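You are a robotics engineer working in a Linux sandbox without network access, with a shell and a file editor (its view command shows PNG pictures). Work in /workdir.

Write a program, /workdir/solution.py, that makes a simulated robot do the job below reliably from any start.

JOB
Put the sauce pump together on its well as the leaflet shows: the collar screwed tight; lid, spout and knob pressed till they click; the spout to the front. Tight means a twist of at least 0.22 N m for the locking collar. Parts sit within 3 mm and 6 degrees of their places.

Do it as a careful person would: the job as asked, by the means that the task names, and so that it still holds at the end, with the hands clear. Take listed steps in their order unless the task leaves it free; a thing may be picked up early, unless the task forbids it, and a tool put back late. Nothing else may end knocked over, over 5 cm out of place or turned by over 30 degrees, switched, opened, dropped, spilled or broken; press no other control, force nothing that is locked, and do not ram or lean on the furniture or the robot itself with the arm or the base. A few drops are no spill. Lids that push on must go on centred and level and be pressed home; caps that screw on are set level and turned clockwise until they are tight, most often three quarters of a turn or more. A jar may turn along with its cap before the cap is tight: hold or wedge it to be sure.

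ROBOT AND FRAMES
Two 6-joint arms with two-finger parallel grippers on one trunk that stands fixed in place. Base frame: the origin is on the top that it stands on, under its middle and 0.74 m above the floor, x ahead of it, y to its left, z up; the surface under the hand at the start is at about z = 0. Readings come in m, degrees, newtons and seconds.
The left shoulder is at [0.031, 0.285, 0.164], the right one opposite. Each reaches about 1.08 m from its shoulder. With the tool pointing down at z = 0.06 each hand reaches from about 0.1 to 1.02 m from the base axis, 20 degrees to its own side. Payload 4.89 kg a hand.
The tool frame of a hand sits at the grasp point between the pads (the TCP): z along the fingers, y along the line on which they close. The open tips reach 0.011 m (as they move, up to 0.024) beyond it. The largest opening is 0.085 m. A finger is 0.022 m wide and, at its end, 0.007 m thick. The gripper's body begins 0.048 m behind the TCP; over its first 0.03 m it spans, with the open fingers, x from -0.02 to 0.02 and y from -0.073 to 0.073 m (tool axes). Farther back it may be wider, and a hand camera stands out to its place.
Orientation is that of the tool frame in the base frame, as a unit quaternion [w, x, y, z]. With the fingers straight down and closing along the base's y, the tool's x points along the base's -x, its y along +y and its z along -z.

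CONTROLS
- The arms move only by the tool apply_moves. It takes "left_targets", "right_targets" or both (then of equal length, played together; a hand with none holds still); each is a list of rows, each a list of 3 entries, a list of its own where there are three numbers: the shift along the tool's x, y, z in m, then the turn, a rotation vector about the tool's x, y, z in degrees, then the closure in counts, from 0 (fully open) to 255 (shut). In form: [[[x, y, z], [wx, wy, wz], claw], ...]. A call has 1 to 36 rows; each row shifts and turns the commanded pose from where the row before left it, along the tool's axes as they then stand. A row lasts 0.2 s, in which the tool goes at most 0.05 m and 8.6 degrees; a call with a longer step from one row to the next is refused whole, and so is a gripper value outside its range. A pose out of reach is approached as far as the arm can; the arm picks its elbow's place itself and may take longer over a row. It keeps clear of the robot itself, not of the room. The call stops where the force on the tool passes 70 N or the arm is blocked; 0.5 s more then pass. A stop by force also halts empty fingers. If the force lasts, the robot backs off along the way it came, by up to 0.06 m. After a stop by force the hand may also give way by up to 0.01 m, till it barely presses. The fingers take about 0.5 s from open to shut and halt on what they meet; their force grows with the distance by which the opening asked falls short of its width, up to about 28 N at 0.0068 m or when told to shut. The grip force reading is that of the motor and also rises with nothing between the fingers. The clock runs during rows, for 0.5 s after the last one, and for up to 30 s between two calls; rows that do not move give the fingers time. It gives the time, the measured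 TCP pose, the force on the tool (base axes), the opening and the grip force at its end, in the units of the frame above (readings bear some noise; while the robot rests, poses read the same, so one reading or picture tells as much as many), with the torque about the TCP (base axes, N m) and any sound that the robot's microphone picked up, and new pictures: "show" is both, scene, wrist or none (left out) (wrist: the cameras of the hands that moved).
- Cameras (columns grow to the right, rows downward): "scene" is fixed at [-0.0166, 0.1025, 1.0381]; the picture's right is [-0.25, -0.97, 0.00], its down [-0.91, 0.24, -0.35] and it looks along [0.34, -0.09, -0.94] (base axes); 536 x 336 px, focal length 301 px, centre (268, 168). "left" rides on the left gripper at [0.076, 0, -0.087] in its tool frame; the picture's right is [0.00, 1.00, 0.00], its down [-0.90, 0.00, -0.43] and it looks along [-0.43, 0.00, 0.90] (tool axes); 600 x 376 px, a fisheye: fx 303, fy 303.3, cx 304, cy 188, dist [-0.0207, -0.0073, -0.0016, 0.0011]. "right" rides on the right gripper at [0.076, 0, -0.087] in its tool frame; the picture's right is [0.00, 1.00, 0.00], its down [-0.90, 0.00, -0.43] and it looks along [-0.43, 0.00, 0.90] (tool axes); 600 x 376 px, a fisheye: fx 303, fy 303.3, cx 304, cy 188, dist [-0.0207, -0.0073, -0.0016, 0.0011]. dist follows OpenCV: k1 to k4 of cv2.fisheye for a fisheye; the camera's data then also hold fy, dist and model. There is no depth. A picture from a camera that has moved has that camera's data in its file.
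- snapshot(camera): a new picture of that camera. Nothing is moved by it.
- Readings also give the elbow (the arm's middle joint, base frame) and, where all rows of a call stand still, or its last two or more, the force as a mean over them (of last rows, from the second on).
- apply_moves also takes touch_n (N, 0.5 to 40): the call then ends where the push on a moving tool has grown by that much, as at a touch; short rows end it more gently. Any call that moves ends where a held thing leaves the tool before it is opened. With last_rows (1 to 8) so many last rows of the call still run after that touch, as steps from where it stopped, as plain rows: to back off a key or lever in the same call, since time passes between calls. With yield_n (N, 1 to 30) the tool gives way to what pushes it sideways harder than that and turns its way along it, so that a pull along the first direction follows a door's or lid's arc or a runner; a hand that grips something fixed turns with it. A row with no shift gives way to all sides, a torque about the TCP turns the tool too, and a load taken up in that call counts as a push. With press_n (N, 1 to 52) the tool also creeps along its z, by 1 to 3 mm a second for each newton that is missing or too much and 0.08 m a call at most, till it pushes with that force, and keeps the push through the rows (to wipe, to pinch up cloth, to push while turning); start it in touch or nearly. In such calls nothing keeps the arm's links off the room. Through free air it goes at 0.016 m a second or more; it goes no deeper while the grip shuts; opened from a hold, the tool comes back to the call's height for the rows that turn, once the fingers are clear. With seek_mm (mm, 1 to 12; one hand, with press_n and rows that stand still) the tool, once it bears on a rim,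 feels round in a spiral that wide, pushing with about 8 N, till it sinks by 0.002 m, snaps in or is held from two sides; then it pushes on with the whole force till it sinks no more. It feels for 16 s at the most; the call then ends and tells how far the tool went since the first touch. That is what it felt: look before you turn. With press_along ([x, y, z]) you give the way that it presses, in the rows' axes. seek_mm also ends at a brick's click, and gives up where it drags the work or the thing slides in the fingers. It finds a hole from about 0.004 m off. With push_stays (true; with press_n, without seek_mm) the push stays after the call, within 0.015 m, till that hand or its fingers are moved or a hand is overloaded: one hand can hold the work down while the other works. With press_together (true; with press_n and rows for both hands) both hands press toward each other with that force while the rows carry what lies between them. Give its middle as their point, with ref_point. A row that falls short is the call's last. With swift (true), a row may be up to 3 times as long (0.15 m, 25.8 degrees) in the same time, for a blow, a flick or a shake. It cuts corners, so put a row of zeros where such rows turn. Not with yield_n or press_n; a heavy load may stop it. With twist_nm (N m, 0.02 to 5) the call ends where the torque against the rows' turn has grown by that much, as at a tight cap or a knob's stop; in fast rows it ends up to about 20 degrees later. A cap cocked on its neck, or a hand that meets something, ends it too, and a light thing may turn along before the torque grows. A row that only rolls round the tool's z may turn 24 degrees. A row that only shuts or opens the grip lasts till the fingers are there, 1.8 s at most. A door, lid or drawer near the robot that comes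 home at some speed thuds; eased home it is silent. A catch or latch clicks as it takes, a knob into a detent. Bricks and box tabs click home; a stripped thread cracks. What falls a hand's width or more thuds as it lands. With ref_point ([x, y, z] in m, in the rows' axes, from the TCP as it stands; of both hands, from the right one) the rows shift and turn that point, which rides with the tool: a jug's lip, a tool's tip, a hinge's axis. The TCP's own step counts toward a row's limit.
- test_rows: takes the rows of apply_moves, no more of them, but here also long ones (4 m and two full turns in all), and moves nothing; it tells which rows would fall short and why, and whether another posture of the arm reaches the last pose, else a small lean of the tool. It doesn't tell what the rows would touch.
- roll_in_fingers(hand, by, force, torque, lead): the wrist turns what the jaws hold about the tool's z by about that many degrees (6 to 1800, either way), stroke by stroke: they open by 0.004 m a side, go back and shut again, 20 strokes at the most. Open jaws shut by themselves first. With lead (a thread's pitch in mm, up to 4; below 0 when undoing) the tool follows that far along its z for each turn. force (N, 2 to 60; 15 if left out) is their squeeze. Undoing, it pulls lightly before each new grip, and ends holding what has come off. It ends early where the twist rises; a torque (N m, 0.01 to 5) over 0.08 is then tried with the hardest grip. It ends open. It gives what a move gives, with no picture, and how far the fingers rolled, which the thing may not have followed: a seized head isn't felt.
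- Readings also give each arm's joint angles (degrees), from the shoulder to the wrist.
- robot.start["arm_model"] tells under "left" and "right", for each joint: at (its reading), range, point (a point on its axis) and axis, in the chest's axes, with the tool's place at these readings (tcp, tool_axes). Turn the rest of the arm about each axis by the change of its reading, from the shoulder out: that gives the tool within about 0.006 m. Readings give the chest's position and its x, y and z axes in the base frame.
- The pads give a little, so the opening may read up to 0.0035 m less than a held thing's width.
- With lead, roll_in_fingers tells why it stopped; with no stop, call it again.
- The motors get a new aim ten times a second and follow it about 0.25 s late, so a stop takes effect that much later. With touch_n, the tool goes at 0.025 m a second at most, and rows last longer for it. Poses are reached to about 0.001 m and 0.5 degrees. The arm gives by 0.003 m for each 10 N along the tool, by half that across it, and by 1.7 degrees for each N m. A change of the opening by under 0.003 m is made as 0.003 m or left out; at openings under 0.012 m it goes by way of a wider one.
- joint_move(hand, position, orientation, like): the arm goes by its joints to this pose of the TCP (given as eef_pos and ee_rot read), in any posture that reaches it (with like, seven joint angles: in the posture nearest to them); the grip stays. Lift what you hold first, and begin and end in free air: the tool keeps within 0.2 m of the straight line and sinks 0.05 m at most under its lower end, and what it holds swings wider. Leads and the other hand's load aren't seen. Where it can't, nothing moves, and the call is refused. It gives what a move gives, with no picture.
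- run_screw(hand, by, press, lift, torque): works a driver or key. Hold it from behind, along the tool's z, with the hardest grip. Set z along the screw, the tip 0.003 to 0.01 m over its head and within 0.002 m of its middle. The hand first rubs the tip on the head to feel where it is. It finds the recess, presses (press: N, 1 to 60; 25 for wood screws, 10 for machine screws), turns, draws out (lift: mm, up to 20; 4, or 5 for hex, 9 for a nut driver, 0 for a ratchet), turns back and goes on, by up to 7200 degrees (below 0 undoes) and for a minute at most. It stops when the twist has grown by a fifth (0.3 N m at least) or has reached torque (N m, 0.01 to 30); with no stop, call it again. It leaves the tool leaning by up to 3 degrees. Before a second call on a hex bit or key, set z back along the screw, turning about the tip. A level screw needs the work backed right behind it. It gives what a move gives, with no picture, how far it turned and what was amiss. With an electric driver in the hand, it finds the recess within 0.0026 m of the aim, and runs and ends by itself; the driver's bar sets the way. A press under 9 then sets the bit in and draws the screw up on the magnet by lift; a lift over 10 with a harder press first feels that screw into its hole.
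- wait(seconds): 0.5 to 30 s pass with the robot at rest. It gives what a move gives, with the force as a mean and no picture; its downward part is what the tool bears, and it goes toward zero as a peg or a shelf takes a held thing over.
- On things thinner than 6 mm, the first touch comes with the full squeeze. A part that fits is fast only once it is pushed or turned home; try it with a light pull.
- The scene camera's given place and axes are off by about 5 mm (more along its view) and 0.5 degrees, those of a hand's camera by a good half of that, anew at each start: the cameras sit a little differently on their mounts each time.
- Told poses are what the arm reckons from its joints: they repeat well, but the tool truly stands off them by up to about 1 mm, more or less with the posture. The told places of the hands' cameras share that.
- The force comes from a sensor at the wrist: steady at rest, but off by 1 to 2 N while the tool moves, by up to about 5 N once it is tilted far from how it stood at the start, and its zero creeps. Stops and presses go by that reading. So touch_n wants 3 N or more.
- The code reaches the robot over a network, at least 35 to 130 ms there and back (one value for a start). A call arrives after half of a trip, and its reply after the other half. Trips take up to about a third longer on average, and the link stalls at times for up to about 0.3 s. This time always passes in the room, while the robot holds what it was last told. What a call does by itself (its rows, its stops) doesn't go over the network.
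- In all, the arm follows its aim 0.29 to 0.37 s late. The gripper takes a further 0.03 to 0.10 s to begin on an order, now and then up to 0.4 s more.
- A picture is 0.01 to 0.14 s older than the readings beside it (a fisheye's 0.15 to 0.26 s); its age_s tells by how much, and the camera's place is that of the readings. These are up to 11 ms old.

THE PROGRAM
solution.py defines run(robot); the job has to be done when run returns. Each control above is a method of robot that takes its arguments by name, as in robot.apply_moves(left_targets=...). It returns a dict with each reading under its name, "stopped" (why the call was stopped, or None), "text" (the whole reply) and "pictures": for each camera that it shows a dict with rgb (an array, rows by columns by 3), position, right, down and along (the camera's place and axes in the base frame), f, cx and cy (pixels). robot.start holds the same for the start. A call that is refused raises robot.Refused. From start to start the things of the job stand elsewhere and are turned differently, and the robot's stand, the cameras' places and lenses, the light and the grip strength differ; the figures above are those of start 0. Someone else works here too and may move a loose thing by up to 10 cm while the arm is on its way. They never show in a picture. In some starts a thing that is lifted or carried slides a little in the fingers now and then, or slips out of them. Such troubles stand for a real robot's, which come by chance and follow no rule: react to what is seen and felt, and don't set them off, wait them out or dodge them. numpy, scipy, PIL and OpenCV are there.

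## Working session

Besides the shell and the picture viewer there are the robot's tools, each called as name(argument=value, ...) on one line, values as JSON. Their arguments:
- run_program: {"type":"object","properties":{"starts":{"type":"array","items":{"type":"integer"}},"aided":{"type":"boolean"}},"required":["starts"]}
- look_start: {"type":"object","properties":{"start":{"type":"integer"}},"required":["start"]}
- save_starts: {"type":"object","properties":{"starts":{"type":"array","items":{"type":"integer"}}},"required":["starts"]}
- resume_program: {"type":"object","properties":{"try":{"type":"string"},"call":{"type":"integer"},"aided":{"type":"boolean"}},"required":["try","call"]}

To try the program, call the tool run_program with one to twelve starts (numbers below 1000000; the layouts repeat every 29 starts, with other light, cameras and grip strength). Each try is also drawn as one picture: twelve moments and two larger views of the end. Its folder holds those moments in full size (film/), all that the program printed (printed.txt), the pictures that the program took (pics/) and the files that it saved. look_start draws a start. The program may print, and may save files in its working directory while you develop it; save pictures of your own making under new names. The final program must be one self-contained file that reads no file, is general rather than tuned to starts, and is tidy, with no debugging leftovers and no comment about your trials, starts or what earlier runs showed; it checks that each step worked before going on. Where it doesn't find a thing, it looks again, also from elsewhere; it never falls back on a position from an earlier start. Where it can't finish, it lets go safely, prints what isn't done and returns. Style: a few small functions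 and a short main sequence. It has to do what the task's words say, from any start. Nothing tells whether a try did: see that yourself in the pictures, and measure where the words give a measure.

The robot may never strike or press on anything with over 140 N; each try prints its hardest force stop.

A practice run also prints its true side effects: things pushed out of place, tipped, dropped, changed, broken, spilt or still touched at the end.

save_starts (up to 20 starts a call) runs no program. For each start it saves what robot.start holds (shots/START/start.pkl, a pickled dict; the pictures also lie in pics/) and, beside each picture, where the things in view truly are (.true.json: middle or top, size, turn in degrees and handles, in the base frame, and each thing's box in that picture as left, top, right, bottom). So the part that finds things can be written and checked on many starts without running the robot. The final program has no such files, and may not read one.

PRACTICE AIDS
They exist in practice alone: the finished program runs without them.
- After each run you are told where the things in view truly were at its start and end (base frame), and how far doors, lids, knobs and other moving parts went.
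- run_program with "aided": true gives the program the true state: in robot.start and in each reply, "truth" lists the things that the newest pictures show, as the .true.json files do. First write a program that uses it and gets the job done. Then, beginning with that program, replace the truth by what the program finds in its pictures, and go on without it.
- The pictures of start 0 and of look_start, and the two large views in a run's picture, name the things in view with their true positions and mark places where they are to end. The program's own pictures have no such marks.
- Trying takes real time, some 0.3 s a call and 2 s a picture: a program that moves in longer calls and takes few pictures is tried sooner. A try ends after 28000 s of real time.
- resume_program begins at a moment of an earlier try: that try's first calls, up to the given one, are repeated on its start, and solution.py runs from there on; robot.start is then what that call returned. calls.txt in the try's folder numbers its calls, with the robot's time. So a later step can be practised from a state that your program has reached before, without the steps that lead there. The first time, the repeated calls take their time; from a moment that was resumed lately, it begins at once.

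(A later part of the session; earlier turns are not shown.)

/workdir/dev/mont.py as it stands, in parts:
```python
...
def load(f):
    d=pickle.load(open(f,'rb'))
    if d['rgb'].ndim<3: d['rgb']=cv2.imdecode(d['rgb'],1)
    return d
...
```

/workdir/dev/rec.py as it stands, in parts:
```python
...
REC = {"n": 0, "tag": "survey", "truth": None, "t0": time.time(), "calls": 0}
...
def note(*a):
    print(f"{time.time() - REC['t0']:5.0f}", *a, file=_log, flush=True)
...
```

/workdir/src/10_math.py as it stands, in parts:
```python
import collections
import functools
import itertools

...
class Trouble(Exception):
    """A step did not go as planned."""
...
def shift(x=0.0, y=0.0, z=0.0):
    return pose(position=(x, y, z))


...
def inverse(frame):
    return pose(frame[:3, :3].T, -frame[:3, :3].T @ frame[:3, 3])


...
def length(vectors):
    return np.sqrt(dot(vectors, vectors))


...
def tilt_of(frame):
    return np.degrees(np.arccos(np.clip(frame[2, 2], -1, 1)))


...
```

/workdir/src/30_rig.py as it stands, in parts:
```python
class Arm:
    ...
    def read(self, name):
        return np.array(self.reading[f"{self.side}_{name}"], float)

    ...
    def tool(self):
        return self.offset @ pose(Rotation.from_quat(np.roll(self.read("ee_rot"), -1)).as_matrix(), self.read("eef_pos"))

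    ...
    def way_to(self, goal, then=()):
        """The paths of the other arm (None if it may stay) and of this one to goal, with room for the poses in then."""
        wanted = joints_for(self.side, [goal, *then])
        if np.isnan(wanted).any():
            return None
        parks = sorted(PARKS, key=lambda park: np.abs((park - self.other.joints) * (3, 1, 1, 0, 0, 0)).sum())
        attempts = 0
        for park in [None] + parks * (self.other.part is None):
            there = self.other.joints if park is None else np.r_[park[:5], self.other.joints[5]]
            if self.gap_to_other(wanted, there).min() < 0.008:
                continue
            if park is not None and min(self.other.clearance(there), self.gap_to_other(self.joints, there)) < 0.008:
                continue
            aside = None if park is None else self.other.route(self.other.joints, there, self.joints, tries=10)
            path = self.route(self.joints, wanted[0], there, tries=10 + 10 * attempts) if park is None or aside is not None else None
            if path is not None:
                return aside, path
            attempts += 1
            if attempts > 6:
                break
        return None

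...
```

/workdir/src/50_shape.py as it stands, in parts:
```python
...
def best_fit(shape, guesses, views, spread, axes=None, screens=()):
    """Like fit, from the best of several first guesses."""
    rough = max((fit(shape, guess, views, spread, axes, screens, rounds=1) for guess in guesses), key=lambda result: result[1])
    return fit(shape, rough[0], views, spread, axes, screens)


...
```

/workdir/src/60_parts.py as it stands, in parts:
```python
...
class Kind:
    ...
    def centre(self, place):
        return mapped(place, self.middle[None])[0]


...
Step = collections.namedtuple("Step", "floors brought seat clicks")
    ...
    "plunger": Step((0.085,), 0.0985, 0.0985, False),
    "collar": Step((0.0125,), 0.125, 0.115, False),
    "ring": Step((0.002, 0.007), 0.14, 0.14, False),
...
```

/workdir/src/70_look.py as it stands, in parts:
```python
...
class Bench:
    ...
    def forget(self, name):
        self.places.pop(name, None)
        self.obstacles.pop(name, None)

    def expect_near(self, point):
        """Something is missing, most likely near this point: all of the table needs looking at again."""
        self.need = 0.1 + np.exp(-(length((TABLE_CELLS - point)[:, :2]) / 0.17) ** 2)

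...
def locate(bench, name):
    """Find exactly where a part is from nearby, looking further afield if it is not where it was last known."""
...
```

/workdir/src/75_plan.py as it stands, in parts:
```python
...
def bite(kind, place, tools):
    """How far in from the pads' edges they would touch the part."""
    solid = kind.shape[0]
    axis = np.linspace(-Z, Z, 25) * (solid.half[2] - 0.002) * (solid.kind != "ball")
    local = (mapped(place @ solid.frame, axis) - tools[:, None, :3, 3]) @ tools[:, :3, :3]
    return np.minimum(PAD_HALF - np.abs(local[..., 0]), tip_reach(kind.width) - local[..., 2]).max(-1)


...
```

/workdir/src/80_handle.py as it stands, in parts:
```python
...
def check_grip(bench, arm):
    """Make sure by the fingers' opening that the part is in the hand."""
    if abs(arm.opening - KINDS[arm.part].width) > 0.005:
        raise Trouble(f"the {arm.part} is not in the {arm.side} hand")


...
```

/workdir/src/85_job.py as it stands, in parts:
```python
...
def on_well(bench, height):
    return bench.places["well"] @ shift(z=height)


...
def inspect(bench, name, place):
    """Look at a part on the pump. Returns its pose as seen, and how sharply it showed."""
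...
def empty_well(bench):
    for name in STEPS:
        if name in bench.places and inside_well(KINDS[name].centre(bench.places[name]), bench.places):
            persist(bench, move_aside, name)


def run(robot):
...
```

```bash
cd /workdir && cat src/65_find.py src/70_look.py
```

```text
# ---------------------------------------------------------------- finding things

def grid(low, high, cell):
    """Points (rows, columns, 3) that cover a rectangle of the plane z = 0."""
    return np.dstack(np.meshgrid(*(np.arange(a, b, cell) for a, b in zip(low[:2], high[:2])), [0.0]))


def template(kind, rest):
    """Points on the top of a resting thing, the first well in from its edges, and as many round it."""
    corners, cell, margin = mapped(rest, kind.points), max(0.001, kind.size / 80), max(0.008, kind.size / 9)
    points = grid(corners.min(0) - margin, corners.max(0) + margin, cell)
    rays = unit(points.reshape(-1, 3) - 20 * Z)
    depth, normals, in_bore = cast(kind.shape, rest, 20 * Z, rays)
    top = (np.isfinite(depth) & ~in_bore & (normals[:, 2] > 0.45)).reshape(points.shape[:2])
    apart, nearest = distance_transform_edt(~top, cell, return_indices=True)
    points[..., 2] = 20 + (depth * rays[:, 2]).reshape(top.shape)[tuple(nearest)]
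    rng, heights = np.random.default_rng(0), points[top][:, 2]
    anchor = points[top][(distance_transform_edt(top, cell)[top] - np.abs(heights - np.percentile(heights, 25))).argmax()]
    return np.vstack([anchor, rng.choice(points[top], 59)]), rng.choice(points[(apart > 0.35 * margin) & (apart < margin)], 60)


def evidence(scenes, colour, points):
    """How surely (0 to 1) the scenes (views with their usable pixels) show that colour at the points."""
    amounts, weights = np.transpose([view.show(colour, points, usable) for view, usable in scenes], (1, 0, 2))
    return (amounts * weights).sum(0) / (weights.sum(0) + 0.25)


def template_match(scenes, colour, points, places, cell):
    """For each of the places, how much more of the colour is seen on a template than round it."""
    cells = np.round(mapped(places, np.vstack(points)) / cell).astype(int)
    _, first, back = np.unique(cells @ (1, 2 ** 14, 2 ** 28), return_index=True, return_inverse=True)
    return evidence(scenes, colour, cells.reshape(-1, 3)[first] * cell)[back].reshape(len(places), 2, -1).mean(-1) @ (1, -0.7)


def silhouette_match(scenes, kind, place):
    """How well (up to 1) the thing's colour fills its outline in the views, and ends there. Upright metal mirrors the table."""
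    rng, margin, sums = np.random.default_rng(0), max(0.008, kind.size / 12), np.array([[0.05, 0.25], [0.1, 0.25]])
    cloud = np.vstack([mapped(place @ solid.frame, rng.uniform(-1, 1, (500, 3)) * (solid.half + grow))
                       for solid in kind.shape for grow in (0, margin)])
    for view, usable in scenes:
        amounts, weights = view.show(kind.colour, cloud, usable)
        if weights.any():
            eye = view.camera[:3, 3]
            rays = unit(cloud - eye)
            depth, normals, in_bore = cast(kind.shape, place, eye, rays, 0.0005)
            mirrors_table = kind.mirrors & (rays[:, 2] - 2 * dot(rays, normals) * normals[:, 2] < 0.15)
            inside = np.isfinite(depth) & ~in_bore & ~mirrors_table
            around = np.isinf(cast(kind.shape, place, eye, rays, -0.25 * margin)[0])
            for total, region in zip(sums, (inside, around)):
                total += np.array([amounts @ (weights * region), weights @ region]) / max(region.sum(), 30)
    return max(sums[:, 0] / sums[:, 1] @ (1, -1), 0)


def paint(image, view, points, value):
    """Fill the part of the image that the points span."""
    points = points[unit(points - view.camera[:3, 3]) @ view.camera[:3, 2] > 0.2]
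    if len(points) > 2:
        hull = cv2.convexHull(view.project(points).astype(np.int32))
        cv2.polylines(cv2.fillConvexPoly(image, hull, value), [hull], True, 0, 5)
    return image


def usable_pixels(view, table, others, in_well):
    """Where a view shows the table's top (or the inside of the well), or something there besides the other things."""
    if in_well:
        mouth = box(2 * WELL_INSIDE - 0.004, WELL_RIM, WELL_RIM).hull()
        usable = paint(0 * view.free, view, mapped(others["well"], mouth), 1) & view.free
    else:
        eye, rays = view.camera[:3, 3], view.rays @ view.camera[:3, :3].T
        ground = eye[:2] - eye[2] * rays[..., :2] / np.minimum(rays[..., 2:], -1e-3)
        usable = cv2.resize(((ground > table[0]) & (ground < table[1])).all(-1).astype(np.uint8), view.free.shape[::-1]) & view.free
    for name, place in others.items():
        if not in_well or (name != "well" and inside_well(KINDS[name].centre(place), others)):
            for solid in KINDS[name].shape:
                paint(usable, view, mapped(place, solid.hull(0.002)), 0)
    return usable


def inside_well(points, places):
    if "well" not in places:
        return np.zeros(np.shape(points)[:-1], bool)
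    return distance_to(block(places["well"], WELL_INSIDE, WELL_INSIDE, WELL_RIM - 0.01), points) < 0


def height_under(points, places):
    """The height of the table, board or well's floor under each of the points."""
    raised = inside_well(points * (1, 1, 0), places)
    for name in set(BOARDS) & set(places):
        raised |= distance_to(KINDS[name].shape[0].obstacle(places[name]), points * (1, 1, 0)) < 0.001
    return STEP_UP * raised


def proposals(kind, scenes, ground, cell):
    """The poses of a thing over some points of the ground that its colour suggests."""
    found = []
    for rest in kind.rests:
        inside, around = template(kind, rest)
        merit = evidence(scenes, kind.colour, ground + inside[0, 2] * Z)
        seeds = ground[np.argsort(-merit)[:min(1000, (merit > 0.15).sum())]]
        span = kind.span or (1 if tilt_of(rest) % 180 < 1 else 360)
        turns = [turn(Z, yaw) @ shift(*-inside[0, :2]) for yaw in np.arange(-span / 2, span / 2, np.clip(0.9 / kind.size, 7.5, 30))]
        if len(seeds):
            trials = (np.array([shift(*seed) for seed in seeds])[:, None] @ turns).reshape(-1, 4, 4)
            match = template_match(scenes, kind.colour, (inside, around), trials, cell / 2)
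            for _ in range(3):
                best = trials[match.argmax()]
                found.append((match.max(), best @ rest))
                match[length(mapped(trials, inside[:8]) - mapped(best, inside[:8])).mean(-1) < max(0.008, kind.size / 6)] = 0
    least = max([0.1] + [0.4 * match for match, _ in found])
    return [place for match, place in found if match > least]


def nearest_views(scenes, kind, place, count=4):
    """The views that show most of a thing."""
    shown = [view.show(kind.colour, mapped(place, kind.points), usable)[1].mean() for view, usable in scenes]
    return [scenes[index][0] for index in np.argsort(shown)[::-1][:count] if shown[index] > 0.2 * max(shown)]


def search(name, views, table, places, area, may_lean=False):
    """The pose of a thing within area that the views bear out best, and how well (0 to 1), given the other things."""
    kind, best = KINDS[name], (None, 0.0)
    cell = max(0.003, kind.size / 22)
    ground = grid(*area, cell).reshape(-1, 3)
    if name not in ("well", "leaflet", *BOARDS):
        ground[:, 2] = height_under(ground, places)
    others = {other: place for other, place in places.items() if other != name and (name in BOARDS or other not in BOARDS)}
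    screens = [(WELL_WALLS, others["well"])] if "well" in others else []
    for in_well in (False, True) if kind.size < 2 * WELL_INSIDE else (False,):
        zone = ground[inside_well(ground, others) == in_well]
        if not len(zone):
            continue
        scenes = [(view, usable_pixels(view, table, others, in_well)) for view in views]
        for guess in proposals(kind, scenes, zone, cell):
            off, upright = max(0.004, kind.size / 30), 1 if tilt_of(guess) < 1 or name == "spout" else 0.93
            spreads = [((off, off, 0.001, 0.003, 0.003, 0.07), 1), ((off, off, 0.004, 0.2, 0.2, 0.1), 0.92)]
            for spread, odds in spreads[:1 + may_lean]:
                place, sharpness = fit(kind.shape, guess, nearest_views(scenes, kind, guess), spread,
                                       pose(position=kind.centre(guess)), screens)
                score = upright * odds * np.sqrt(sharpness * silhouette_match(scenes, kind, place))
                best = max(best, (place, score), key=lambda result: result[1])
    return best


# ---------------------------------------------------------------- looking round

TABLE_CELLS = grid((0, -0.72), (0.55, 0.73), 0.04).reshape(-1, 3) + 0.01 * Z
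LIKELY, SURE = 0.25, 0.33


class Bench:
    """The two arms, and what is known of the things before them."""

    def __init__(self, robot):
        reading = dict(robot.start)
        self.obstacles, self.places, self.table = {"table": [block(shift(z=-1), 3, 3, 1)]}, {}, None
        self.arms = left, right = [Arm(robot, side, reading, self.obstacles) for side in SIDES]
        left.other, right.other = right, left
        self.need, self.fitted = np.ones(len(TABLE_CELLS)), []

    def note(self, name, place):
        shape = KINDS[name].shape
        solids = WELL_WALLS + shape[1:] if name == "well" else shape + BOARD_PEGS * (name in BOARDS)
        self.places[name], self.obstacles[name] = place, [solid.obstacle(place) for solid in solids]

    def forget(self, name):
        self.places.pop(name, None)
        self.obstacles.pop(name, None)

    def expect_near(self, point):
        """Something is missing, most likely near this point: all of the table needs looking at again."""
        self.need = 0.1 + np.exp(-(length((TABLE_CELLS - point)[:, :2]) / 0.17) ** 2)

    def view(self, arm, picture=None):
        self.need *= 1 - 0.65 * sight(arm, arm.joints, TABLE_CELLS)
        return View(arm, picture or arm.call("snapshot", camera=arm.side)["pictures"][arm.side])


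def framing(arm, joints, points):
    """For rows of joint angles, how well (0 to 1) each of the points lies in the camera's picture."""
    cameras = posture(arm.side, joints)[0] @ CAMERA
    away = points - cameras[:, None, :3, 3]
    local = away @ cameras[:, :3, :3]
    across, down = np.moveaxis(unit(local[..., :2]), -1, 0) * np.degrees(np.arccos(unit(local)[..., 2]))
    good = (np.abs(across) < 49) & (down > -33) & (down < np.where(np.abs(across) < 12, 25, 6))
    return good * (unit(away)[..., 2] < -0.4) * np.clip((0.75 - length(away)) / 0.3, 0, 1)


def sight(arm, joints, points):
    """Like framing for one row, but 0 for points that the arms, the mast or the well hide."""
    tools, links = posture(arm.side, joints)
    eye, framed = (tools[0] @ CAMERA)[:3, 3], framing(arm, joints, points)[0]
    good, (others, radii) = framed > 0, arm.other.spheres(arm.other.joints, load=False)
    radii = 1.1 * np.r_[LINK_RADII[:OUTER_SPHERES], radii].clip(0, 0.072)
    good[good] = ~shaded(eye, points[good], np.vstack([links[0, :OUTER_SPHERES], others[0]]), radii)
    rays = points[good, None] + unit(eye - points[good])[:, None] * np.arange(0.02, 0.25, 0.012)[:, None]
    good[good] = np.min([distance_to(part, rays).min(-1) for part in MAST[:3] + arm.obstacles.get("well", [])], 0) > 0.004
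    return good * framed


def lookouts(arm, need, keep_swing):
    """Joint angles of free, high poses from which the camera looks down on what is in need of a picture."""
    rng = np.random.default_rng()
    places, yaws, leans = (rng.uniform(low, high, (5000 if keep_swing else 600, np.size(low)))
                           for low, high in (((0.08, -0.7, 0.22), (0.6, 0.7, 0.38)), (-180, 180), (170, 200)))
    tools = np.tile(np.eye(4), (len(places), 1, 1))
    tools[:, :3] = np.dstack([Rotation.from_euler("ZY", np.c_[yaws, leans], degrees=True).as_matrix(), places])
    joints = joints_for(arm.side, tools)
    joints = joints[np.abs(joints[:, 0] - arm.joints[0]) < (8 if keep_swing else 360)]
    joints[:, 0] = arm.joints[0] if keep_swing else joints[:, 0]
    joints = joints[np.minimum(arm.clearance(joints), arm.gap_to_other(joints, arm.other.joints)) > 0.012]
    return joints[np.argsort(-framing(arm, joints, TABLE_CELLS) @ need)[:50]]


def look_round(bench, arms, count, interest=1.0, keep_swing=False):
    """Take up to count pictures, each of as much as can be of the table's parts that are in need of one."""
    views = []
    for _ in range(count):
        need = bench.need * interest
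        options = [(sight(arm, joints, TABLE_CELLS) @ need * (1 - effort(arm, joints) / 6), arm, joints)
                   for arm in arms for joints in lookouts(arm, need, keep_swing)]
        for _, arm, joints in sorted(options, key=lambda option: -option[0]):
            path = arm.route(arm.joints, joints, arm.other.joints)
            if path is not None and not (keep_swing and np.ptp(path[:, 0]) > 2):
                arm.run_path(path)
                views.append(bench.view(arm))
                break
    return views


def effort(arm, joints):
    """How far the arm has to go to reach these joint angles; about 1 for a move across the table."""
    return np.abs((joints - arm.joints) / (100, 150, 150, 300, 300, 300)).sum(-1)


def look_at(bench, arms, point, distance, slants):
    """Take pictures of a point from nearby, one for each slant and each from another side, as far as can be."""
    views, around = [], point + 0.015 * np.array([0 * X, X, Y, -X, -Y])
    for slant in slants:
        taken, options = [unit(view.camera[:2, 3] - point[:2]) for view in views], []
        for arm, farther, steeper in itertools.product(arms, (0, 0.04, 0.09, 0.16), (0, 12, -12, 24)):
            tools = (shift(*point) @ YAWS @ DOWN @ turn(Y, steeper - slant) @ shift(z=-distance - farther)
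                     @ turn(Y, 16) @ shift(*-CAMERA[:3, 3]))
            joints = joints_for(arm.side, tools)
            crowded = ~(arm.gap_to_other(joints, arm.other.joints) > 0.01)
            sameness = np.max([-YAWS[:, :2, 0] @ way for way in taken] + [np.zeros(len(YAWS))], 0)
            costs = effort(arm, joints) + 25 * farther + abs(steeper) / 15 + 4 * sameness + crowded
            free = (arm.clearance(joints) > 0.008) & ~(crowded & bool(arm.other.part))
            options += [(cost, arm, tool, there) for cost, tool, there in zip(costs[free], tools[free], joints[free])]
        options = [(cost - 8 * (sight(arm, there, around) > 0) @ (0.6, 0.1, 0.1, 0.1, 0.1), arm, tool)
                   for cost, arm, tool, there in sorted(options, key=lambda option: option[0])[:200]]
        for _, arm, tool in sorted(options, key=lambda option: option[0])[:12]:
            if arm.travel(tool):
                views.append(bench.view(arm))
                break
    return views


def measure_table(bench, views):
    """Note how far the table has been seen to reach, and keep the arms from the walls behind it and to its left."""
    cells = grid((-0.2, -1.1), (0.9, 1.1), 0.015).reshape(-1, 3)
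    beige = cells[evidence([(view, view.free) for view in views], "beige", cells) > 0.6]
    bench.table = np.percentile(beige[:, :2], (0.5, 99.5), axis=0)
    back, side = np.maximum(bench.table[1] + (0.01, 0.08), (0.67, 0.62))
    bench.obstacles["walls"] = [block(shift(back + 0.5), 0.5, 2, 2), block(shift(y=side + 0.5), 2, 0.5, 2)]


def find_all(bench, views):
    """Find each thing anew, leaving out what those before it explain. Returns how surely each was found."""
    measure_table(bench, views)
    found, scores = {}, {}
    for name in KINDS:
        place, scores[name] = search(name, views, bench.table, found, bench.table)
        if scores[name] > LIKELY:
            found[name] = place
            bench.note(name, place)
    return scores


def calibrate_arms(bench):
    """Learn from pictures of the well how each camera sits on its hand, and how far the two arms disagree."""
    views, wells = [], []
    for arm in bench.arms:
        own = look_at(bench, [arm], bench.places["well"][:3, 3] + WELL_RIM * Z, 0.2, (12, 40, 20, 40))
        if len(own) < 2:
            raise Trouble(f"the {arm.side} arm cannot look at the well")
        wells.append(calibrate(KINDS["well"].shape, bench.places["well"], own))
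        views += own
    middle = np.mean(wells, 0)[:3, 3] * (1, 1, 0)
    for arm, well in zip(bench.arms, wells):
        arm.offset = shift(*middle - well[:3, 3])
    return views, shift(*middle) @ turn(Z, yaw_of(np.mean(wells, 0)))


def survey(bench, robot):
    """Find everything. The shoulders sweep low over the table, so they stay still until it has been seen round them."""
    views = [bench.view(arm, robot.start["pictures"][arm.side]) for arm in bench.arms]
    bench.obstacles["leaflet"] = [block(shift(0.7, 0, 0.13), 0.25, 0.65, 0.14)]
    measure_table(bench, views)
    for arm in bench.arms:
        near = length((TABLE_CELLS - SHOULDER * MIRROR[arm.side][:3])[:, :2]) < 0.27
        views += look_round(bench, [arm], 2, np.where(near, 1, 0.05), keep_swing=True)
    for _ in range(4):
        if find_all(bench, views)["well"] > SURE:
            break
        views += look_round(bench, bench.arms, 3)
    else:
        raise Trouble("the well was not found")
    close_views, well = calibrate_arms(bench)
    views += close_views + look_round(bench, bench.arms, 4)
    scores = find_all(bench, views)
    bench.note("well", well)
    for name in STEPS:
        if scores[name] < SURE:
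            locate(bench, name)


def locate(bench, name):
    """Find exactly where a part is from nearby, looking further afield if it is not where it was last known."""
    kind, views = KINDS[name], []
    for attempt in range(6):
        if name in bench.places:
            centre = kind.centre(bench.places[name])
            close = look_at(bench, bench.arms, centre, 0.16 + kind.size / 3, (12, 12) if inside_well(centre, bench.places) else (15, 40))
            reach = 0.02 + kind.size / 2
            place, score = search(name, close, bench.table, bench.places, (centre - reach, centre + reach), may_lean=True)
            if score > SURE:
                bench.note(name, place)
                return close
            bench.forget(name)
            bench.expect_near(centre)
            views += close
        views = views[-8:] + look_round(bench, bench.arms, 1 + min(attempt, 3))
        place, score = search(name, views, bench.table, bench.places, bench.table, may_lean=attempt > 1)
        if score > LIKELY:
            bench.note(name, place)
    raise Trouble(f"the {name} was not found")
```

```bash
cd /workdir && cat src/75_plan.py src/80_handle.py
```

```text
# ---------------------------------------------------------------- choosing grips

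PAD_HALF = 0.011


def grips(name):
    """Hand poses in a part's frame that pinch it across its axis, the hand leaning by up to a right angle."""
    frames = [shift(offset - 0.009 * np.sin(lean), 0, floor + PAD_HALF * abs(np.sin(lean))) @ turn(Y, np.degrees(lean))
              for lean in np.radians(range(-90, 91, 15)) for floor in STEPS[name].floors for offset in (0, -0.005, 0.005)]
    return (YAWS[:, None] @ np.array(frames) @ DOWN @ shift(z=-tip_reach(KINDS[name].width))).reshape(-1, 4, 4)


def bite(kind, place, tools):
    """How far in from the pads' edges they would touch the part."""
    solid = kind.shape[0]
    axis = np.linspace(-Z, Z, 25) * (solid.half[2] - 0.002) * (solid.kind != "ball")
    local = (mapped(place @ solid.frame, axis) - tools[:, None, :3, 3]) @ tools[:, :3, :3]
    return np.minimum(PAD_HALF - np.abs(local[..., 0]), tip_reach(kind.width) - local[..., 2]).max(-1)


def room_for(arm, ways, opening, ignore=()):
    """The least clearance of the hand over several arrays of poses, for each index."""
    return np.min([arm.clearance(joints_for(arm.side, tools), hand_spheres(opening), ignore) for tools in ways], 0)


def grip_room(arm, name, place, tools, spare):
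    """How far the hand, open by spare more than the part's width, could be off at these poses and still grip it."""
    kind = KINDS[name]
    room = bite(kind, place, tools) - 0.002
    for opening in (kind.width + spare, kind.width + 0.005):
        good = room > -0.02
        room[good] = np.minimum(room[good], room_for(arm, [tools[good]], opening))
    return room


def wriggle(arm, name, place, tool, spare):
    """Search round a hand pose that is short of room for one that has more."""
    rng, kind = np.random.default_rng(0), KINDS[name]
    pivot, room = shift(z=tip_reach(kind.width) - 0.004), -1
    for scale in 0.7 ** np.arange(8):
        steps = rng.normal(size=(150, 6)) * (0.003, 0.002, 0.002, 0.08, 0.12, 0.12) * scale
        tools = np.array([tool] + [tool @ pivot @ nudge(step) @ inverse(pivot) for step in steps])
        askew = np.abs(tools[:, :3, 1] @ place[:3, 2]) * (kind.shape[0].kind != "ball")
        rooms = grip_room(arm, name, place, tools, spare) - 0.05 * np.maximum(askew - 0.1, 0)
        tool, room = tools[rooms.argmax()], rooms.max()
    return room, tool


def grip_options(bench, name):
    """Arms, hand poses and spare openings for gripping a part, the best first."""
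    kind, place = KINDS[name], bench.places[name]
    tools = place @ grips(name)
    tools = tools[(tools[:, 2, 2] < 0.01) & (bite(kind, place, tools) > 0.003)]
    leans = np.arccos(-(tools[:, :3, 2] @ np.c_[Z, place[:3, 2]]).clip(-1, 1))
    merits = 300 * np.minimum(bite(kind, place, tools), 0.006) - (leans + leans ** 2) @ (0.7, 0.4)
    for spare in (0.016, 0.008):
        options, rooms = [], [grip_room(arm, name, place, tools, spare) for arm in bench.arms]
        for arm, room in zip(bench.arms, rooms):
            good = room > 0.0003
            ease = room_for(arm, [tools[good], shift(z=0.11) @ tools[good]], kind.width + spare, (name, "table"))
            grades = (merits[good] + 150 * np.minimum(ease, 0.012) + 500 * np.minimum(room[good], 0.0018)
                      - 0.2 * effort(arm, joints_for(arm.side, tools[good])))
            options += [(grade, arm, tool) for grade, tool in zip(grades[ease > 0], tools[good][ease > 0])]
        yield from ((arm, tool, spare) for _, arm, tool in sorted(options, key=lambda option: -option[0]))
    options = [(*wriggle(arm, name, place, tools[index], spare), arm)
               for arm, room in zip(bench.arms, rooms) for index in np.argsort(-room)[:4]]
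    yield from ((arm, tool, spare) for room, tool, arm in sorted(options, key=lambda option: -option[0]) if room > -0.001)


def put_options(arm, name, held, targets):
    """The hand poses, the best first, that bring a held part to one of the targets with room above and behind."""
    tools = targets @ inverse(held)
    ways = [shift(z=height) @ tools for height in (0.006, 0.05, 0.11)] + [tools @ shift(z=-back) for back in (0.04, 0.08)]
    opening = KINDS[name].width + 0.012
    good = room_for(arm, ways, opening, (name,)) > 0.002
    ease = room_for(arm, [way[good] for way in ways[1:3]], opening, (name,))
    costs = effort(arm, joints_for(arm.side, tools[good])) - 100 * np.minimum(ease, 0.015)
    return tools[good][np.argsort(costs)]


def plan_grip(bench, name, targets, height):
    """The arm, hand pose and spare opening with which a part can be taken from height above and brought to a target."""
    can_put, blocked = {}, 0
    for arm, tool, spare in grip_options(bench, name):
        held = inverse(tool) @ bench.places[name]
        key = (arm.side, *np.round(held[:3, 2], 1), *np.round(held[:3, 3] * 100))
        if key not in can_put:
            can_put[key] = len(put_options(arm, name, held, targets)) > 0
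        if can_put[key] and blocked < 12:
            if arm.way_to(shift(z=height) @ tool, [tool]) is not None:
                return arm, tool, spare
            blocked += 1
    return None


def free_places(bench, name):
    """Poses in which a part may be set down on the table, well away from all else."""
    cells = TABLE_CELLS[(np.abs(TABLE_CELLS - (0.3, 0, 0)) < (0.17, 0.58, 1)).all(-1)]
    things = MAST + [part for other, parts in bench.obstacles.items() if other not in (name, "table") for part in parts]
    gaps = np.min([distance_to(part, cells) for part in things]
                  + [length((cells - SHOULDER * MIRROR[side][:3])[:, :2]) - 0.16 for side in SIDES], 0)
    spots = []
    for _ in range(4):
        if gaps.max() > KINDS[name].size / 2 + 0.02:
            spots.append(shift(*cells[gaps.argmax(), :2]))
            gaps[length(cells - cells[gaps.argmax()]) < 0.12] = 0
    return (np.reshape(spots, (-1, 1, 4, 4)) @ YAWS[::2]).reshape(-1, 4, 4)


# ---------------------------------------------------------------- taking things up and putting them down

def check_grip(bench, arm):
    """Make sure by the fingers' opening that the part is in the hand."""
    if abs(arm.opening - KINDS[arm.part].width) > 0.005:
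        raise Trouble(f"the {arm.part} is not in the {arm.side} hand")


def take(bench, name, targets):
    """Grip and lift a part so that it can be brought to one of the targets. Returns the arm, or None if neither can."""
    kind, views = KINDS[name], locate(bench, name)
    place = bench.places[name]
    height = 0.11 if inside_well(kind.centre(place), bench.places) else 0.055
    plan = plan_grip(bench, name, targets, height)
    if plan is None:
        return None
    arm, tool, spare = plan
    if not arm.travel(shift(z=height) @ tool, [tool]):
        raise Trouble(f"there is no way to the {name}")
    if not still_there(bench, name, bench.view(arm), views):
        raise Trouble(f"the {name} has moved")
    arm.open_to(kind.width + spare)
    arm.glide(shift(z=height) @ tool)
    arm.glide(tool, 0.005, touch_n=6)
    if arm.tool[2, 3] - tool[2, 3] > 0.004:
        raise Trouble(f"the hand met something on its way to the {name}")
    arm.open_to(0)
    arm.part, arm.held = name, inverse(tool) @ place
    bench.forget(name)
    check_grip(bench, arm)
    arm.rise(height, 0.01)
    check_grip(bench, arm)
    return arm


def still_there(bench, name, view, earlier):
    """Whether a new view shows a part where the earlier ones did."""
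    kind, place = KINDS[name], bench.places[name]
    screens = [(WELL_WALLS, bench.places["well"])]
    if len(Edges(kind.shape, place, view, screens).points) < 15:
        return True
    now, before = (fit(kind.shape, place, views, (0.001, 0.001, 0.001, 0.01, 0.01, 0.01), None, screens, rounds=1)[1]
                   for views in ([view], earlier))
    return now > 0.5 * before


def measure_held(bench, arm):
    """See with both cameras how the part sits in the fingers."""
    kind, place = KINDS[arm.part], arm.tool @ arm.held
    views = [bench.view(arm)] + look_at(bench, [arm.other], place[:3, 3] - 0.005 * Z, 0.15 + kind.size / 2, (62,))
    pads = arm.tool @ shift(z=tip_reach(kind.width) - 0.008)
    screens = [(KINDS[name].shape, bench.places[name]) for name in bench.fitted]
    guesses = [shift(z=-slid) @ pads @ turn(Y, swung) @ inverse(pads) @ place
               for slid, swung in ((0, 0), (0.005, 0), (0, 10), (0, -10))]
    place, sharpness = best_fit(kind.shape, guesses, views, (0.003, 0.001, 0.003, 0.015, 0.07, 0.03), pads, screens)
    check_grip(bench, arm)
    arm.held = inverse(arm.tool) @ place


def hover(bench, arm, targets, height):
    """Hold the part exactly so high above one of the targets. Returns the hand's pose at that target."""
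    for _ in range(3):
        for tool in put_options(arm, arm.part, arm.held, targets)[:6]:
            if arm.travel(shift(z=height) @ tool, [tool, tool @ shift(z=-0.08)]):
                break
        else:
            raise Trouble(f"there is no way to bring the {arm.part} to its place")
        check_grip(bench, arm)
        target, before = tool @ arm.held, arm.held
        measure_held(bench, arm)
        tool = target @ inverse(arm.held)
        if length(arm.held[:3, 3] - before[:3, 3]) < 0.008 and length(rotation_between(before, arm.held)) < 8:
            break
    if not arm.travel(shift(z=height) @ tool, [tool, tool @ shift(z=-0.08)]):
        raise Trouble(f"there is no way to bring the {arm.part} to its place")
    arm.glide(shift(z=height) @ tool)
    return tool


def lower(arm, tool):
    """Bring the hand straight down to tool, feeling for the way in if the part lands on a rim. True if it got there."""
    for feel in (True, False):
        arm.rise(tool[2, 3] - arm.tool[2, 3] - 0.001, 0.004, touch_n=6)
        if arm.tool[2, 3] - tool[2, 3] < 0.0025:
            return True
        if feel:
            arm.rows(arm.still(4), press_n=8, seek_mm=4, press_along=(-arm.tool[2, :3]).tolist())
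    return False


def let_go(bench, arm):
    """Open the fingers, note where the part was left, and back the hand off."""
    name, place = arm.part, arm.tool @ arm.held
    arm.open_to(KINDS[name].width + 0.012)
    arm.part = None
    bench.note(name, place)
    arm.glide(arm.tool @ shift(z=-0.08))
    arm.open_to(WIDEST)


def set_down(bench, arm, targets):
    """Put the held part on the table."""
    lower(arm, hover(bench, arm, targets, 0.04))
    let_go(bench, arm)


def move_aside(bench, name):
    """Stand a part on a free place of the table or, failing that, lay it there."""
    for rest in KINDS[name].rests[:2]:
        targets = free_places(bench, name) @ rest
        arm = take(bench, name, targets)
        if arm:
            return set_down(bench, arm, targets)
    raise Trouble(f"neither hand can take the {name}")


def free_hands(bench):
    """After trouble: put down what a hand still holds, and get the open hands up from the things."""
    for arm in bench.arms:
        if arm.part and abs(arm.opening - KINDS[arm.part].width) < 0.005:
            arm.rise(max(0.25 - arm.tool[2, 3], 0.04))
            set_down(bench, arm, free_places(bench, arm.part))
        if arm.part:
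            bench.expect_near(arm.tool[:3, 3])
            arm.part = None
            arm.open_to(arm.opening + 0.01)
        if arm.claw:
            arm.rise(max(0.15 - arm.tool[2, 3], 0.05))
            arm.open_to(WIDEST)


def persist(bench, step, *arguments, tries=5):
    """Do a step, and after trouble do it again."""
    for attempt in range(tries):
        try:
            free_hands(bench)
            return step(bench, *arguments)
        except Trouble:
            if attempt == tries - 1:
                raise
```

```bash
cd /workdir && cat src/85_job.py dev/rec.py dev/build.py; ls src
```

```text
# ---------------------------------------------------------------- the job

TIGHT = 0.3


def on_well(bench, height):
    return bench.places["well"] @ shift(z=height)


def stack_top(bench):
    return max(mapped(bench.places[name], KINDS[name].points)[:, 2].max() for name in ["well", *bench.fitted])


def press(arm, limit):
    """Push down in small steps until a click has been heard and the push is firm again, or the push reaches limit."""
    free = arm.read("force")[2]
    for _ in range(10):
        arm.rise(-0.0015)
        if arm.read("force")[2] - free > (10 if arm.clicked else limit):
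            break


def reach_over(bench, arms, tools, height, then=()):
    """Bring one of the arms to height above one of the hand poses, which must have room. Returns the arm and that pose."""
    options = [(effort(arm, joints_for(arm.side, tool)), arm, tool) for arm in arms
               for tool in tools[room_for(arm, [tools, shift(z=height) @ tools], 0.05, bench.fitted) > 0.008]]
    for _, arm, tool in sorted(options, key=lambda option: option[0])[:10]:
        if arm.travel(shift(z=height) @ tool, [tool, *then]):
            arm.glide(shift(z=height) @ tool)
            return arm, tool
    raise Trouble("neither hand can get over the pump")


def press_with_tips(bench, name):
    """Press a part home with the finger tips on its top."""
    solid, place = KINDS[name].shape[0], bench.places[name]
    opening = 0.006 if name == "knob" else KINDS[name].width - 0.012
    top = on_well(bench, (place @ solid.frame)[2, 3] + solid.half[2])
    arm, tool = reach_over(bench, bench.arms, top @ YAWS @ DOWN @ shift(z=-tip_reach(opening)), 0.03)
    arm.open_to(opening)
    arm.clicked = False
    arm.rise(-0.04, 0.003, touch_n=4)
    press(arm, 35)
    arm.rise(0.06)
    arm.open_to(WIDEST)


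def inspect(bench, name, place):
    """Look at a part on the pump. Returns its pose as seen, and how sharply it showed."""
    kind = KINDS[name]
    top = mapped(place, kind.points)[:, 2].max()
    views = look_at(bench, bench.arms, on_well(bench, top)[:3, 3], 0.15 + kind.size / 2, (55, 55))
    screens = [(KINDS[other].shape, bench.places[other]) for other in ["well", *bench.fitted] if other != name]
    guesses = [shift(z=height) @ place for height in (0, 0.005, 0.011, -0.006)]
    return best_fit(kind.shape, guesses, views, (0.002, 0.002, 0.003, 0.04, 0.04, 0.08), pose(position=kind.centre(place)), screens)


def check_seat(bench, name, height):
    """Make sure by looking that a part sits upright on the well's axis at that height."""
    place, sharpness = inspect(bench, name, bench.places[name])
    bench.note(name, place)
    if length(place[:3, 3] - on_well(bench, height)[:3, 3]) > 0.003 or tilt_of(place) > 5:
        raise Trouble(f"the {name} does not sit in its place")


def fit_part(bench, name):
    """Take a part, put it in its place on the well, and see that it sits."""
    step = STEPS[name]
    targets = on_well(bench, step.brought) @ (YAWS[::6] if name == "lid" else YAWS)
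    arm = take(bench, name, targets)
    if arm is None:
        move_aside(bench, name)
        raise Trouble(f"the {name} had to be gripped anew")
    height = stack_top(bench) + 0.014 - step.brought
    for attempt in range(3):
        tool = hover(bench, arm, targets, height)
        arm.clicked = False
        if lower(arm, tool):
            break
        arm.rise(tool[2, 3] + height - arm.tool[2, 3])
    else:
        raise Trouble(f"the {name} does not go in")
    check_grip(bench, arm)
    if step.clicks:
        press(arm, 24)
    let_go(bench, arm)
    bench.note(name, shift(z=step.seat - bench.places[name][2, 3]) @ bench.places[name] if name != "collar" else bench.places[name])
    if step.clicks and not arm.clicked:
        press_with_tips(bench, name)
    if name not in ("ball", "spring"):
        check_seat(bench, name, step.brought if name == "collar" else step.seat)
    bench.fitted.append(name)


def screw_collar(bench):
    """Turn the collar clockwise, stroke by stroke, until it is tight. The palm has to stay over the plunger's rod."""
    width, seat = KINDS["collar"].width, STEPS["collar"].seat
    tools = on_well(bench, stack_top(bench) - 0.0455) @ YAWS @ DOWN
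    arm, tool = reach_over(bench, bench.arms, tools, 0.07, then=tools[::3])
    arm.open_to(width + 0.012)
    arm.glide(tool, 0.005, touch_n=6)
    for stroke in range(7):
        arm.roll_to(-150)
        arm.open_to(0)
        if abs(arm.opening - width) > 0.005:
            raise Trouble("the collar is not between the fingers")
        slack = arm.read("torque")[2]
        if arm.roll_to(150, twist_nm=TIGHT, **({"press_n": 4} if stroke == 0 else {}))["stopped"]:
            for _ in range(8):
                arm.roll_to(arm.joints[5] + 3)
                if slack - arm.read("torque")[2] > TIGHT + 0.1:
                    break
        twist = slack - arm.read("torque")[2]
        arm.open_to(width + 0.012)
        if twist > TIGHT:
            break
        arm.glide(pose(arm.tool[:3, :3], tool[:3, 3]))
    arm.rise(0.075)
    arm.open_to(WIDEST)
    bench.note("collar", on_well(bench, seat))
    check_seat(bench, "collar", seat)
    if twist < TIGHT:
        raise Trouble("the collar is not tight")


def aim_spout(bench):
    """Swing the spout to the front with its tube between the fingers."""
    for _ in range(4):
        place, sharpness = inspect(bench, "spout", bench.places["spout"])
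        bench.note("spout", place)
        swing = -yaw_of(inverse(bench.places["well"] @ turn(Z, 180)) @ place)
        if abs(swing) < 2:
            return
        axis = on_well(bench, STEPS["spout"].seat) @ turn(Z, 180 - swing)
        arcs = [np.array([axis @ turn(Z, part) @ shift(0.062, 0, 0.039) @ turn(Z, flip) @ DOWN
                          for part in np.linspace(0, swing, 2 + int(abs(swing) / 5))]) for flip in (0, 180)]
        options = [(effort(arm, joints_for(arm.side, arc[0])), arm, arc) for arm in bench.arms for arc in arcs
                   if room_for(arm, [arc, shift(z=0.05) @ arc], 0.03, ["spout"]).min() > 0.005
                   and np.abs(np.diff(joints_for(arm.side, arc)[:, 5])).max() < 90]
        for _, arm, arc in sorted(options, key=lambda option: option[0]):
            if arm.travel(shift(z=0.05) @ arc[0], arc):
                arm.open_to(0.03)
                arm.glide(arc[0], 0.005, touch_n=6)
                arm.open_to(0.013)
                arm.follow(arc[1:], rest=2)
                arm.open_to(0.03)
                arm.rise(0.05)
                arm.open_to(WIDEST)
                bench.note("spout", axis @ turn(Z, swing))
                break
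    raise Trouble("the spout does not point to the front")


def empty_well(bench):
    for name in STEPS:
        if name in bench.places and inside_well(KINDS[name].centre(bench.places[name]), bench.places):
            persist(bench, move_aside, name)


def run(robot):
    bench = Bench(robot)
    try:
        survey(bench, robot)
        empty_well(bench)
        for name in STEPS:
            persist(bench, fit_part, name)
            if name == "collar":
                persist(bench, screw_collar, tries=2)
        persist(bench, aim_spout, tries=2)
        print("The pump is put together.")
    except Trouble as trouble:
        print(f"Not done: {trouble}. Still to fit: {', '.join(name for name in STEPS if name not in bench.fitted) or 'nothing'}.")


import pickle, time
np.set_printoptions(precision=4, suppress=True, linewidth=160)
REC = {"n": 0, "tag": "survey", "truth": None, "t0": time.time(), "calls": 0}
_log = open("log.txt", "w")
def note(*a):
    print(f"{time.time() - REC['t0']:5.0f}", *a, file=_log, flush=True)
def brief(T):
    return "None" if T is None else f"{(T[:3, 3] * 1000).round(1)} t{tilt_of(T):.1f} y{yaw_of(T):.0f}"
def true_of(name):
    for o in REC["truth"] or []:
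        if o["name"].split()[-1].replace("head", "spout") == name:
            return f"TRUE {(np.array(o['centre']) * 1000).round()} t{o['tilt']} y{o['yaw']} foot {o['foot_top_z'][0]}"
    return ""
_call = Arm.call
def call(self, control, **k):
    r = _call(self, control, **k)
    if r.get("truth"): REC["truth"] = r["truth"]
    REC["calls"] += 1
    if control != "snapshot":
        extra = [l for l in r['text'].split('\n') if not l.split(":")[0].strip().startswith(("left", "right", "time", "chest")) and l.strip()]
        note(f"  #{REC['calls']}", self.side[0], {a[:5]: (len(b) if a.endswith("targets") else np.round(b, 2).tolist()) for a, b in k.items()}, 'c', self.claw, 'tcp', (self.tool[:3, 3] * 1000).round(1), 'F', self.read('force').round(1),
             'Tz', self.read('torque').round(2)[2], 'o', round(self.opening * 1000, 1), 'q6', self.joints[5], '|', ' / '.join(extra)[:250])
    return r
Arm.call = call
_view = Bench.view
def view(self, arm, picture=None):
    REC["truth"] = None if picture is None else arm.reading.get("truth")
    v = _view(self, arm, picture)
    REC["n"] += 1
    d = dict(v.picture)
    d.update(hand=arm.side, truth=REC["truth"], tag=REC["tag"], mount=arm.mount, offset=arm.offset, places=dict(self.places), table=self.table, fitted=list(self.fitted), calls=REC["calls"],
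             holds={a.side: (a.part, a.held) for a in self.arms}, state={k: x for k, x in arm.reading.items() if k.startswith(SIDES) and k not in SIDES or k == "time"})
    d["rgb"] = cv2.imencode(".png", d["rgb"])[1]
    v.name = f"v{REC['n']:03d}_{REC['tag']}"; v.truth = REC["truth"]
    pickle.dump(d, open(v.name + ".pkl", "wb")); note("  view", v.name, arm.side)
    return v
Bench.view = view
def wrap(fname, after=None, tag=None):
    inner = globals()[fname]
    def outer(*a, **k):
        old = REC["tag"]
        if tag: REC["tag"] = tag(*a); note(">", fname, REC["tag"])
        try:
            r = inner(*a, **k)
        except Trouble as t:
            if not getattr(t, "told", 0): t.told = 1; note("TROUBLE", fname, t); print(f"T#{REC['calls']}", t)
            raise
        finally:
            REC["tag"] = old
        if after: after(r, *a, **k)
        return r
    globals()[fname] = outer
def save_state(bench, label):
    pickle.dump(dict(places=bench.places, obstacles=bench.obstacles, table=bench.table, fitted=bench.fitted, calls=REC["calls"], arms=[(a.mount, a.offset, a.claw, a.part, a.held, a.joints) for a in bench.arms]), open(f"state_{label}.pkl", "wb"))
    note("STATE", label, "call", REC["calls"])
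def centre_text(name, T): return "None" if T is None else f"{(KINDS[name].centre(T) * 1000).round(1)} t{tilt_of(T):.1f} y{yaw_of(T):.0f}"
wrap("find_all", lambda r, b, v: note("found", len(v), {k: round(float(x), 2) for k, x in r.items()}))
wrap("search", lambda r, name, views, *a, **k: REC["tag"] != "survey" and note("search", name, len(views), round(float(r[1]), 2), centre_text(name, r[0]), true_of(name)))
wrap("best_fit", lambda r, shape, g, views, *a, **k: REC["tag"] != "survey" and note("best_fit", len(views), brief(g[0]), "->", brief(r[0]), round(r[1], 2), [true_of(n) for n in KINDS if KINDS[n].shape is shape]))
wrap("survey", lambda r, b, robot: (save_state(b, "survey"), note([(a.mount[:3, 3], a.offset[:3, 3]) for a in b.arms], brief(b.places["well"]))))
wrap("plan_grip", lambda r, b, name, *a: note("plan", name, r and (r[0].side, "hand tilt", round(180 - tilt_of(r[1])), "held", brief(inverse(r[1]) @ b.places[name]), r[2])))
wrap("still_there", lambda r, b, name, *a: note("still_there", r, true_of(name)))
wrap("locate", tag=lambda b, name: "see_" + name)
wrap("measure_held", tag=lambda b, arm: "held_" + arm.part)
wrap("inspect", tag=lambda b, name, p: "on_" + name)
wrap("lower", lambda r, arm, tool: note("lower", r, round((arm.tool[2, 3] - tool[2, 3]) * 1000, 1)))
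wrap("fit_part", lambda r, b, name: save_state(b, name), tag=lambda b, name: name)
wrap("move_aside", tag=lambda b, name: "aside_" + name)
wrap("screw_collar", lambda r, b: save_state(b, "screwed"), tag=lambda b: "screw")
wrap("press_with_tips", lambda r, b, name: print("tips", name), tag=lambda b, name: "tips")
wrap("aim_spout", tag=lambda b: "aim")
wrap("free_hands")
import sys,glob
# build.py [extra files...] : joins the numbered sources (and extras) into solution.py
files=sorted(glob.glob('/workdir/src/[0-9]*.py'))+sys.argv[1:]
open('/workdir/solution.py','w').write(''.join(open(f).read() for f in files))
10_math.py
20_arm.py
30_rig.py
40_view.py
50_shape.py
60_parts.py
65_find.py
70_look.py
75_plan.py
80_handle.py
85_job.py
```

```bash
cd /workdir && python3 - <<'EOF'
import re
def sub(f, a, b, n=1):
    s=open(f).read(); assert s.count(a)>=1, (f,a); open(f,'w').write(s.replace(a,b) if n==0 else s.replace(a,b,n))
sub('src/10_math.py','import collections\n','import collections\nimport contextlib\n')
sub('src/30_rig.py','''        if np.isnan(wanted).any():
            return None
''','''        if np.isnan(wanted[0, 0]):
            return None
        wanted = wanted[~np.isnan(wanted[:, 0])]
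''')
sub('src/75_plan.py','np.minimum(bite(kind, place, tools), 0.006)','np.minimum(bite(kind, place, tools), 0.008)')
sub('src/80_handle.py','''        raise Trouble(f"the {name} has moved")
''','''        bench.lose(name, place[:3, 3])
        raise Trouble(f"the {name} has moved")
''')
sub('src/80_handle.py','''    place, sharpness = best_fit(kind.shape, guesses, views, (0.003, 0.001, 0.003, 0.015, 0.07, 0.03), pads, screens)
    check_grip(bench, arm)
    arm.held = inverse(arm.tool) @ place
''','''    seen = best_fit(kind.shape, guesses, views, (0.003, 0.001, 0.003, 0.015, 0.07, 0.03), pads, screens)[0]
    check_grip(arm)
    arm.held = inverse(arm.tool) @ (shift(*kind.centre(seen) - kind.centre(place)) @ place if arm.part == "ball" else seen)
''')
sub('src/80_handle.py','check_grip(bench, arm)','check_grip(arm)',0)
sub('src/85_job.py','check_grip(bench, arm)','check_grip(arm)',0)
sub('src/80_handle.py','bench.expect_near(arm.tool[:3, 3])','bench.lose(arm.part, arm.tool[:3, 3])')
sub('src/70_look.py','''    def expect_near(self, point):
        """Something is missing, most likely near this point: all of the table needs looking at again."""
''','''    def lose(self, name, point):
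        """A part is missing, most likely near this point: all of the table needs looking at again."""
        self.forget(name)
''')
sub('src/70_look.py','''            bench.forget(name)
            bench.expect_near(centre)
''','''            bench.lose(name, centre)
''')
sub('src/70_look.py','''            locate(bench, name)
''','''            with contextlib.suppress(Trouble):
                locate(bench, name)
''')
sub('src/85_job.py','''    place, sharpness = inspect(bench, name, bench.places[name])
    bench.note(name, place)
    if length(place[:3, 3] - on_well(bench, height)[:3, 3]) > 0.003 or tilt_of(place) > 5:
        raise Trouble(f"the {name} does not sit in its place")
''','''    place, sharpness = inspect(bench, name, bench.places[name])
    off = place[:3, 3] - on_well(bench, height)[:3, 3]
    if length(off[:2]) > 0.004 or not -0.006 < off[2] < 0.003 or tilt_of(place) > 5:
        bench.note(name, place)
        raise Trouble(f"the {name} does not sit in its place")
    bench.note(name, shift(*-off) @ place)
''')
sub('src/60_parts.py','"collar": Step((0.0125,), 0.125,','"collar": Step((0.0125,), 0.124,')
EOF
cat > dev/res.py <<'EOF'
import sys,os,pickle,subprocess
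# res.py RUNDIR LABEL : builds a solution that goes on from a saved state
d,label=sys.argv[1:3]
path=f'/workdir/runs/{d}/state_{label}.pkl'
st=pickle.load(open(path,'rb'))
open('/workdir/tmp/resume_tail.py','w').write(f'''
_RES = pickle.loads({pickle.dumps(st)!r})
REC["calls"] = _RES["calls"]
def survey(bench, robot):
    bench.places.update(_RES["places"]); bench.obstacles.update(_RES["obstacles"]); bench.table = _RES["table"]; bench.fitted[:] = _RES["fitted"]
    for a, s in zip(bench.arms, _RES["arms"]):
        a.mount, a.offset, a.claw, a.part, a.held = s[:5]
    REC["tag"] = "resumed"
_fit_part = fit_part
def fit_part(bench, name):
    if name not in _RES["fitted"]: _fit_part(bench, name)
_screw = screw_collar
def screw_collar(bench):
    if {label!r} != "screwed" and "ring" not in _RES["fitted"]: _screw(bench)
''')
subprocess.run(['python3','/workdir/dev/build.py','/workdir/dev/rec.py','/workdir/tmp/resume_tail.py']+sys.argv[3:])
print('call',st['calls'],st['fitted'])
EOF
python3 dev/res.py 027_start0 collar; sed -n 188,194p runs/027_start0/calls.txt | cut -c1-150
```

```text
call 191 ['lid', 'barrel', 'ball', 'spring', 'plunger', 'collar']
188 496.1 s apply_moves
189 496.3 s snapshot
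190 499.3 s apply_moves
191 499.6 s snapshot
```

resume_program(try="027_start0", call=191, aided=true)

```text
start 0: the program ran to its end; ended at 1285 s after 219 calls; force stops 0; side effects: none; picture: runs/028_start0/film.png
truly, at the start (base frame, m): pump barrel middle [0.37, 0.299, 0.048], turned 31.0 degrees; pump spring middle [0.366, 0.1, 0.025], turned -179.0 degrees; pump plunger middle [0.136, 0.312, 0.061], turned -58.0 degrees; portion ring middle [0.133, -0.072, 0.008], turned -16.0 degrees; well lid middle [0.394, -0.158, 0.017], turned 53.0 degrees; locking collar middle [0.164, 0.016, 0.013], turned -168.0 degrees; spout head middle [0.329, -0.295, 0.01], turned 76.0 degrees; pump knob middle [0.371, -0.424, 0.013], turned 164.0 degrees; leaflet middle [0.604, -0.02, 0.133], turned -88.0 degrees
truly, at the end (base frame, m): pump plunger middle [0.308, 0.0, 0.151], turned -87.0 degrees; portion ring middle [0.133, -0.072, 0.008], turned -16.0 degrees; well lid middle [0.308, 0.0, 0.109], turned 90.0 degrees; locking collar middle [0.308, 0.0, 0.136], turned -152.0 degrees; spout head middle [0.329, -0.295, 0.01], turned 76.0 degrees; pump knob middle [0.371, -0.424, 0.013], turned 164.0 degrees; leaflet middle [0.604, -0.02, 0.133], turned -88.0 degrees; drying board middle [0.253, -0.26, 0.011], turned -90.0 degrees; drying board middle [0.184, 0.236, 0.012], turned -58.0 degrees
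T#232 the barrel was not found
T#276 the barrel was not found
T#320 the barrel was not found
T#361 the barrel was not found
T#410 the barrel was not found
Not done: the barrel was not found. Still to fit: ring, spout, knob.
```

```bash
cd /workdir && python3 - <<'EOF'
s=open('dev/res.py').read()
s=s.replace("_fit_part = fit_part\n","if _RES['fitted']:\n    def empty_well(bench): pass\n_fit_part = fit_part\n")
open('dev/res.py','w').write(s)
EOF
python3 dev/res.py 027_start0 collar
```

```text
call 191 ['lid', 'barrel', 'ball', 'spring', 'plunger', 'collar']
```

resume_program(try="027_start0", call=191, aided=true)

```text
start 0: the program ran to its end; ended at 753 s after 133 calls; force stops 0; side effects: none; picture: runs/029_start0/film.png
truly, at the start (base frame, m): pump barrel middle [0.37, 0.299, 0.048], turned 31.0 degrees; pump spring middle [0.366, 0.1, 0.025], turned -179.0 degrees; pump plunger middle [0.136, 0.312, 0.061], turned -58.0 degrees; portion ring middle [0.133, -0.072, 0.008], turned -16.0 degrees; well lid middle [0.394, -0.158, 0.017], turned 53.0 degrees; locking collar middle [0.164, 0.016, 0.013], turned -168.0 degrees; spout head middle [0.329, -0.295, 0.01], turned 76.0 degrees; pump knob middle [0.371, -0.424, 0.013], turned 164.0 degrees; leaflet middle [0.604, -0.02, 0.133], turned -88.0 degrees
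truly, at the end (base frame, m): pump plunger middle [0.308, 0.0, 0.151], turned 76.0 degrees; portion ring middle [0.133, -0.072, 0.008], turned -16.0 degrees; well lid middle [0.308, 0.0, 0.109], turned 90.0 degrees; locking collar middle [0.308, 0.0, 0.127], turned -170.0 degrees; spout head middle [0.329, -0.295, 0.01], turned 76.0 degrees; pump knob middle [0.371, -0.424, 0.013], turned 164.0 degrees; leaflet middle [0.604, -0.02, 0.133], turned -88.0 degrees; drying board middle [0.253, -0.26, 0.011], turned -90.0 degrees; drying board middle [0.184, 0.236, 0.012], turned -58.0 degrees
T#269 the collar is not tight
T#324 the collar is not tight
Not done: the collar is not tight. Still to fit: ring, spout, knob.
```

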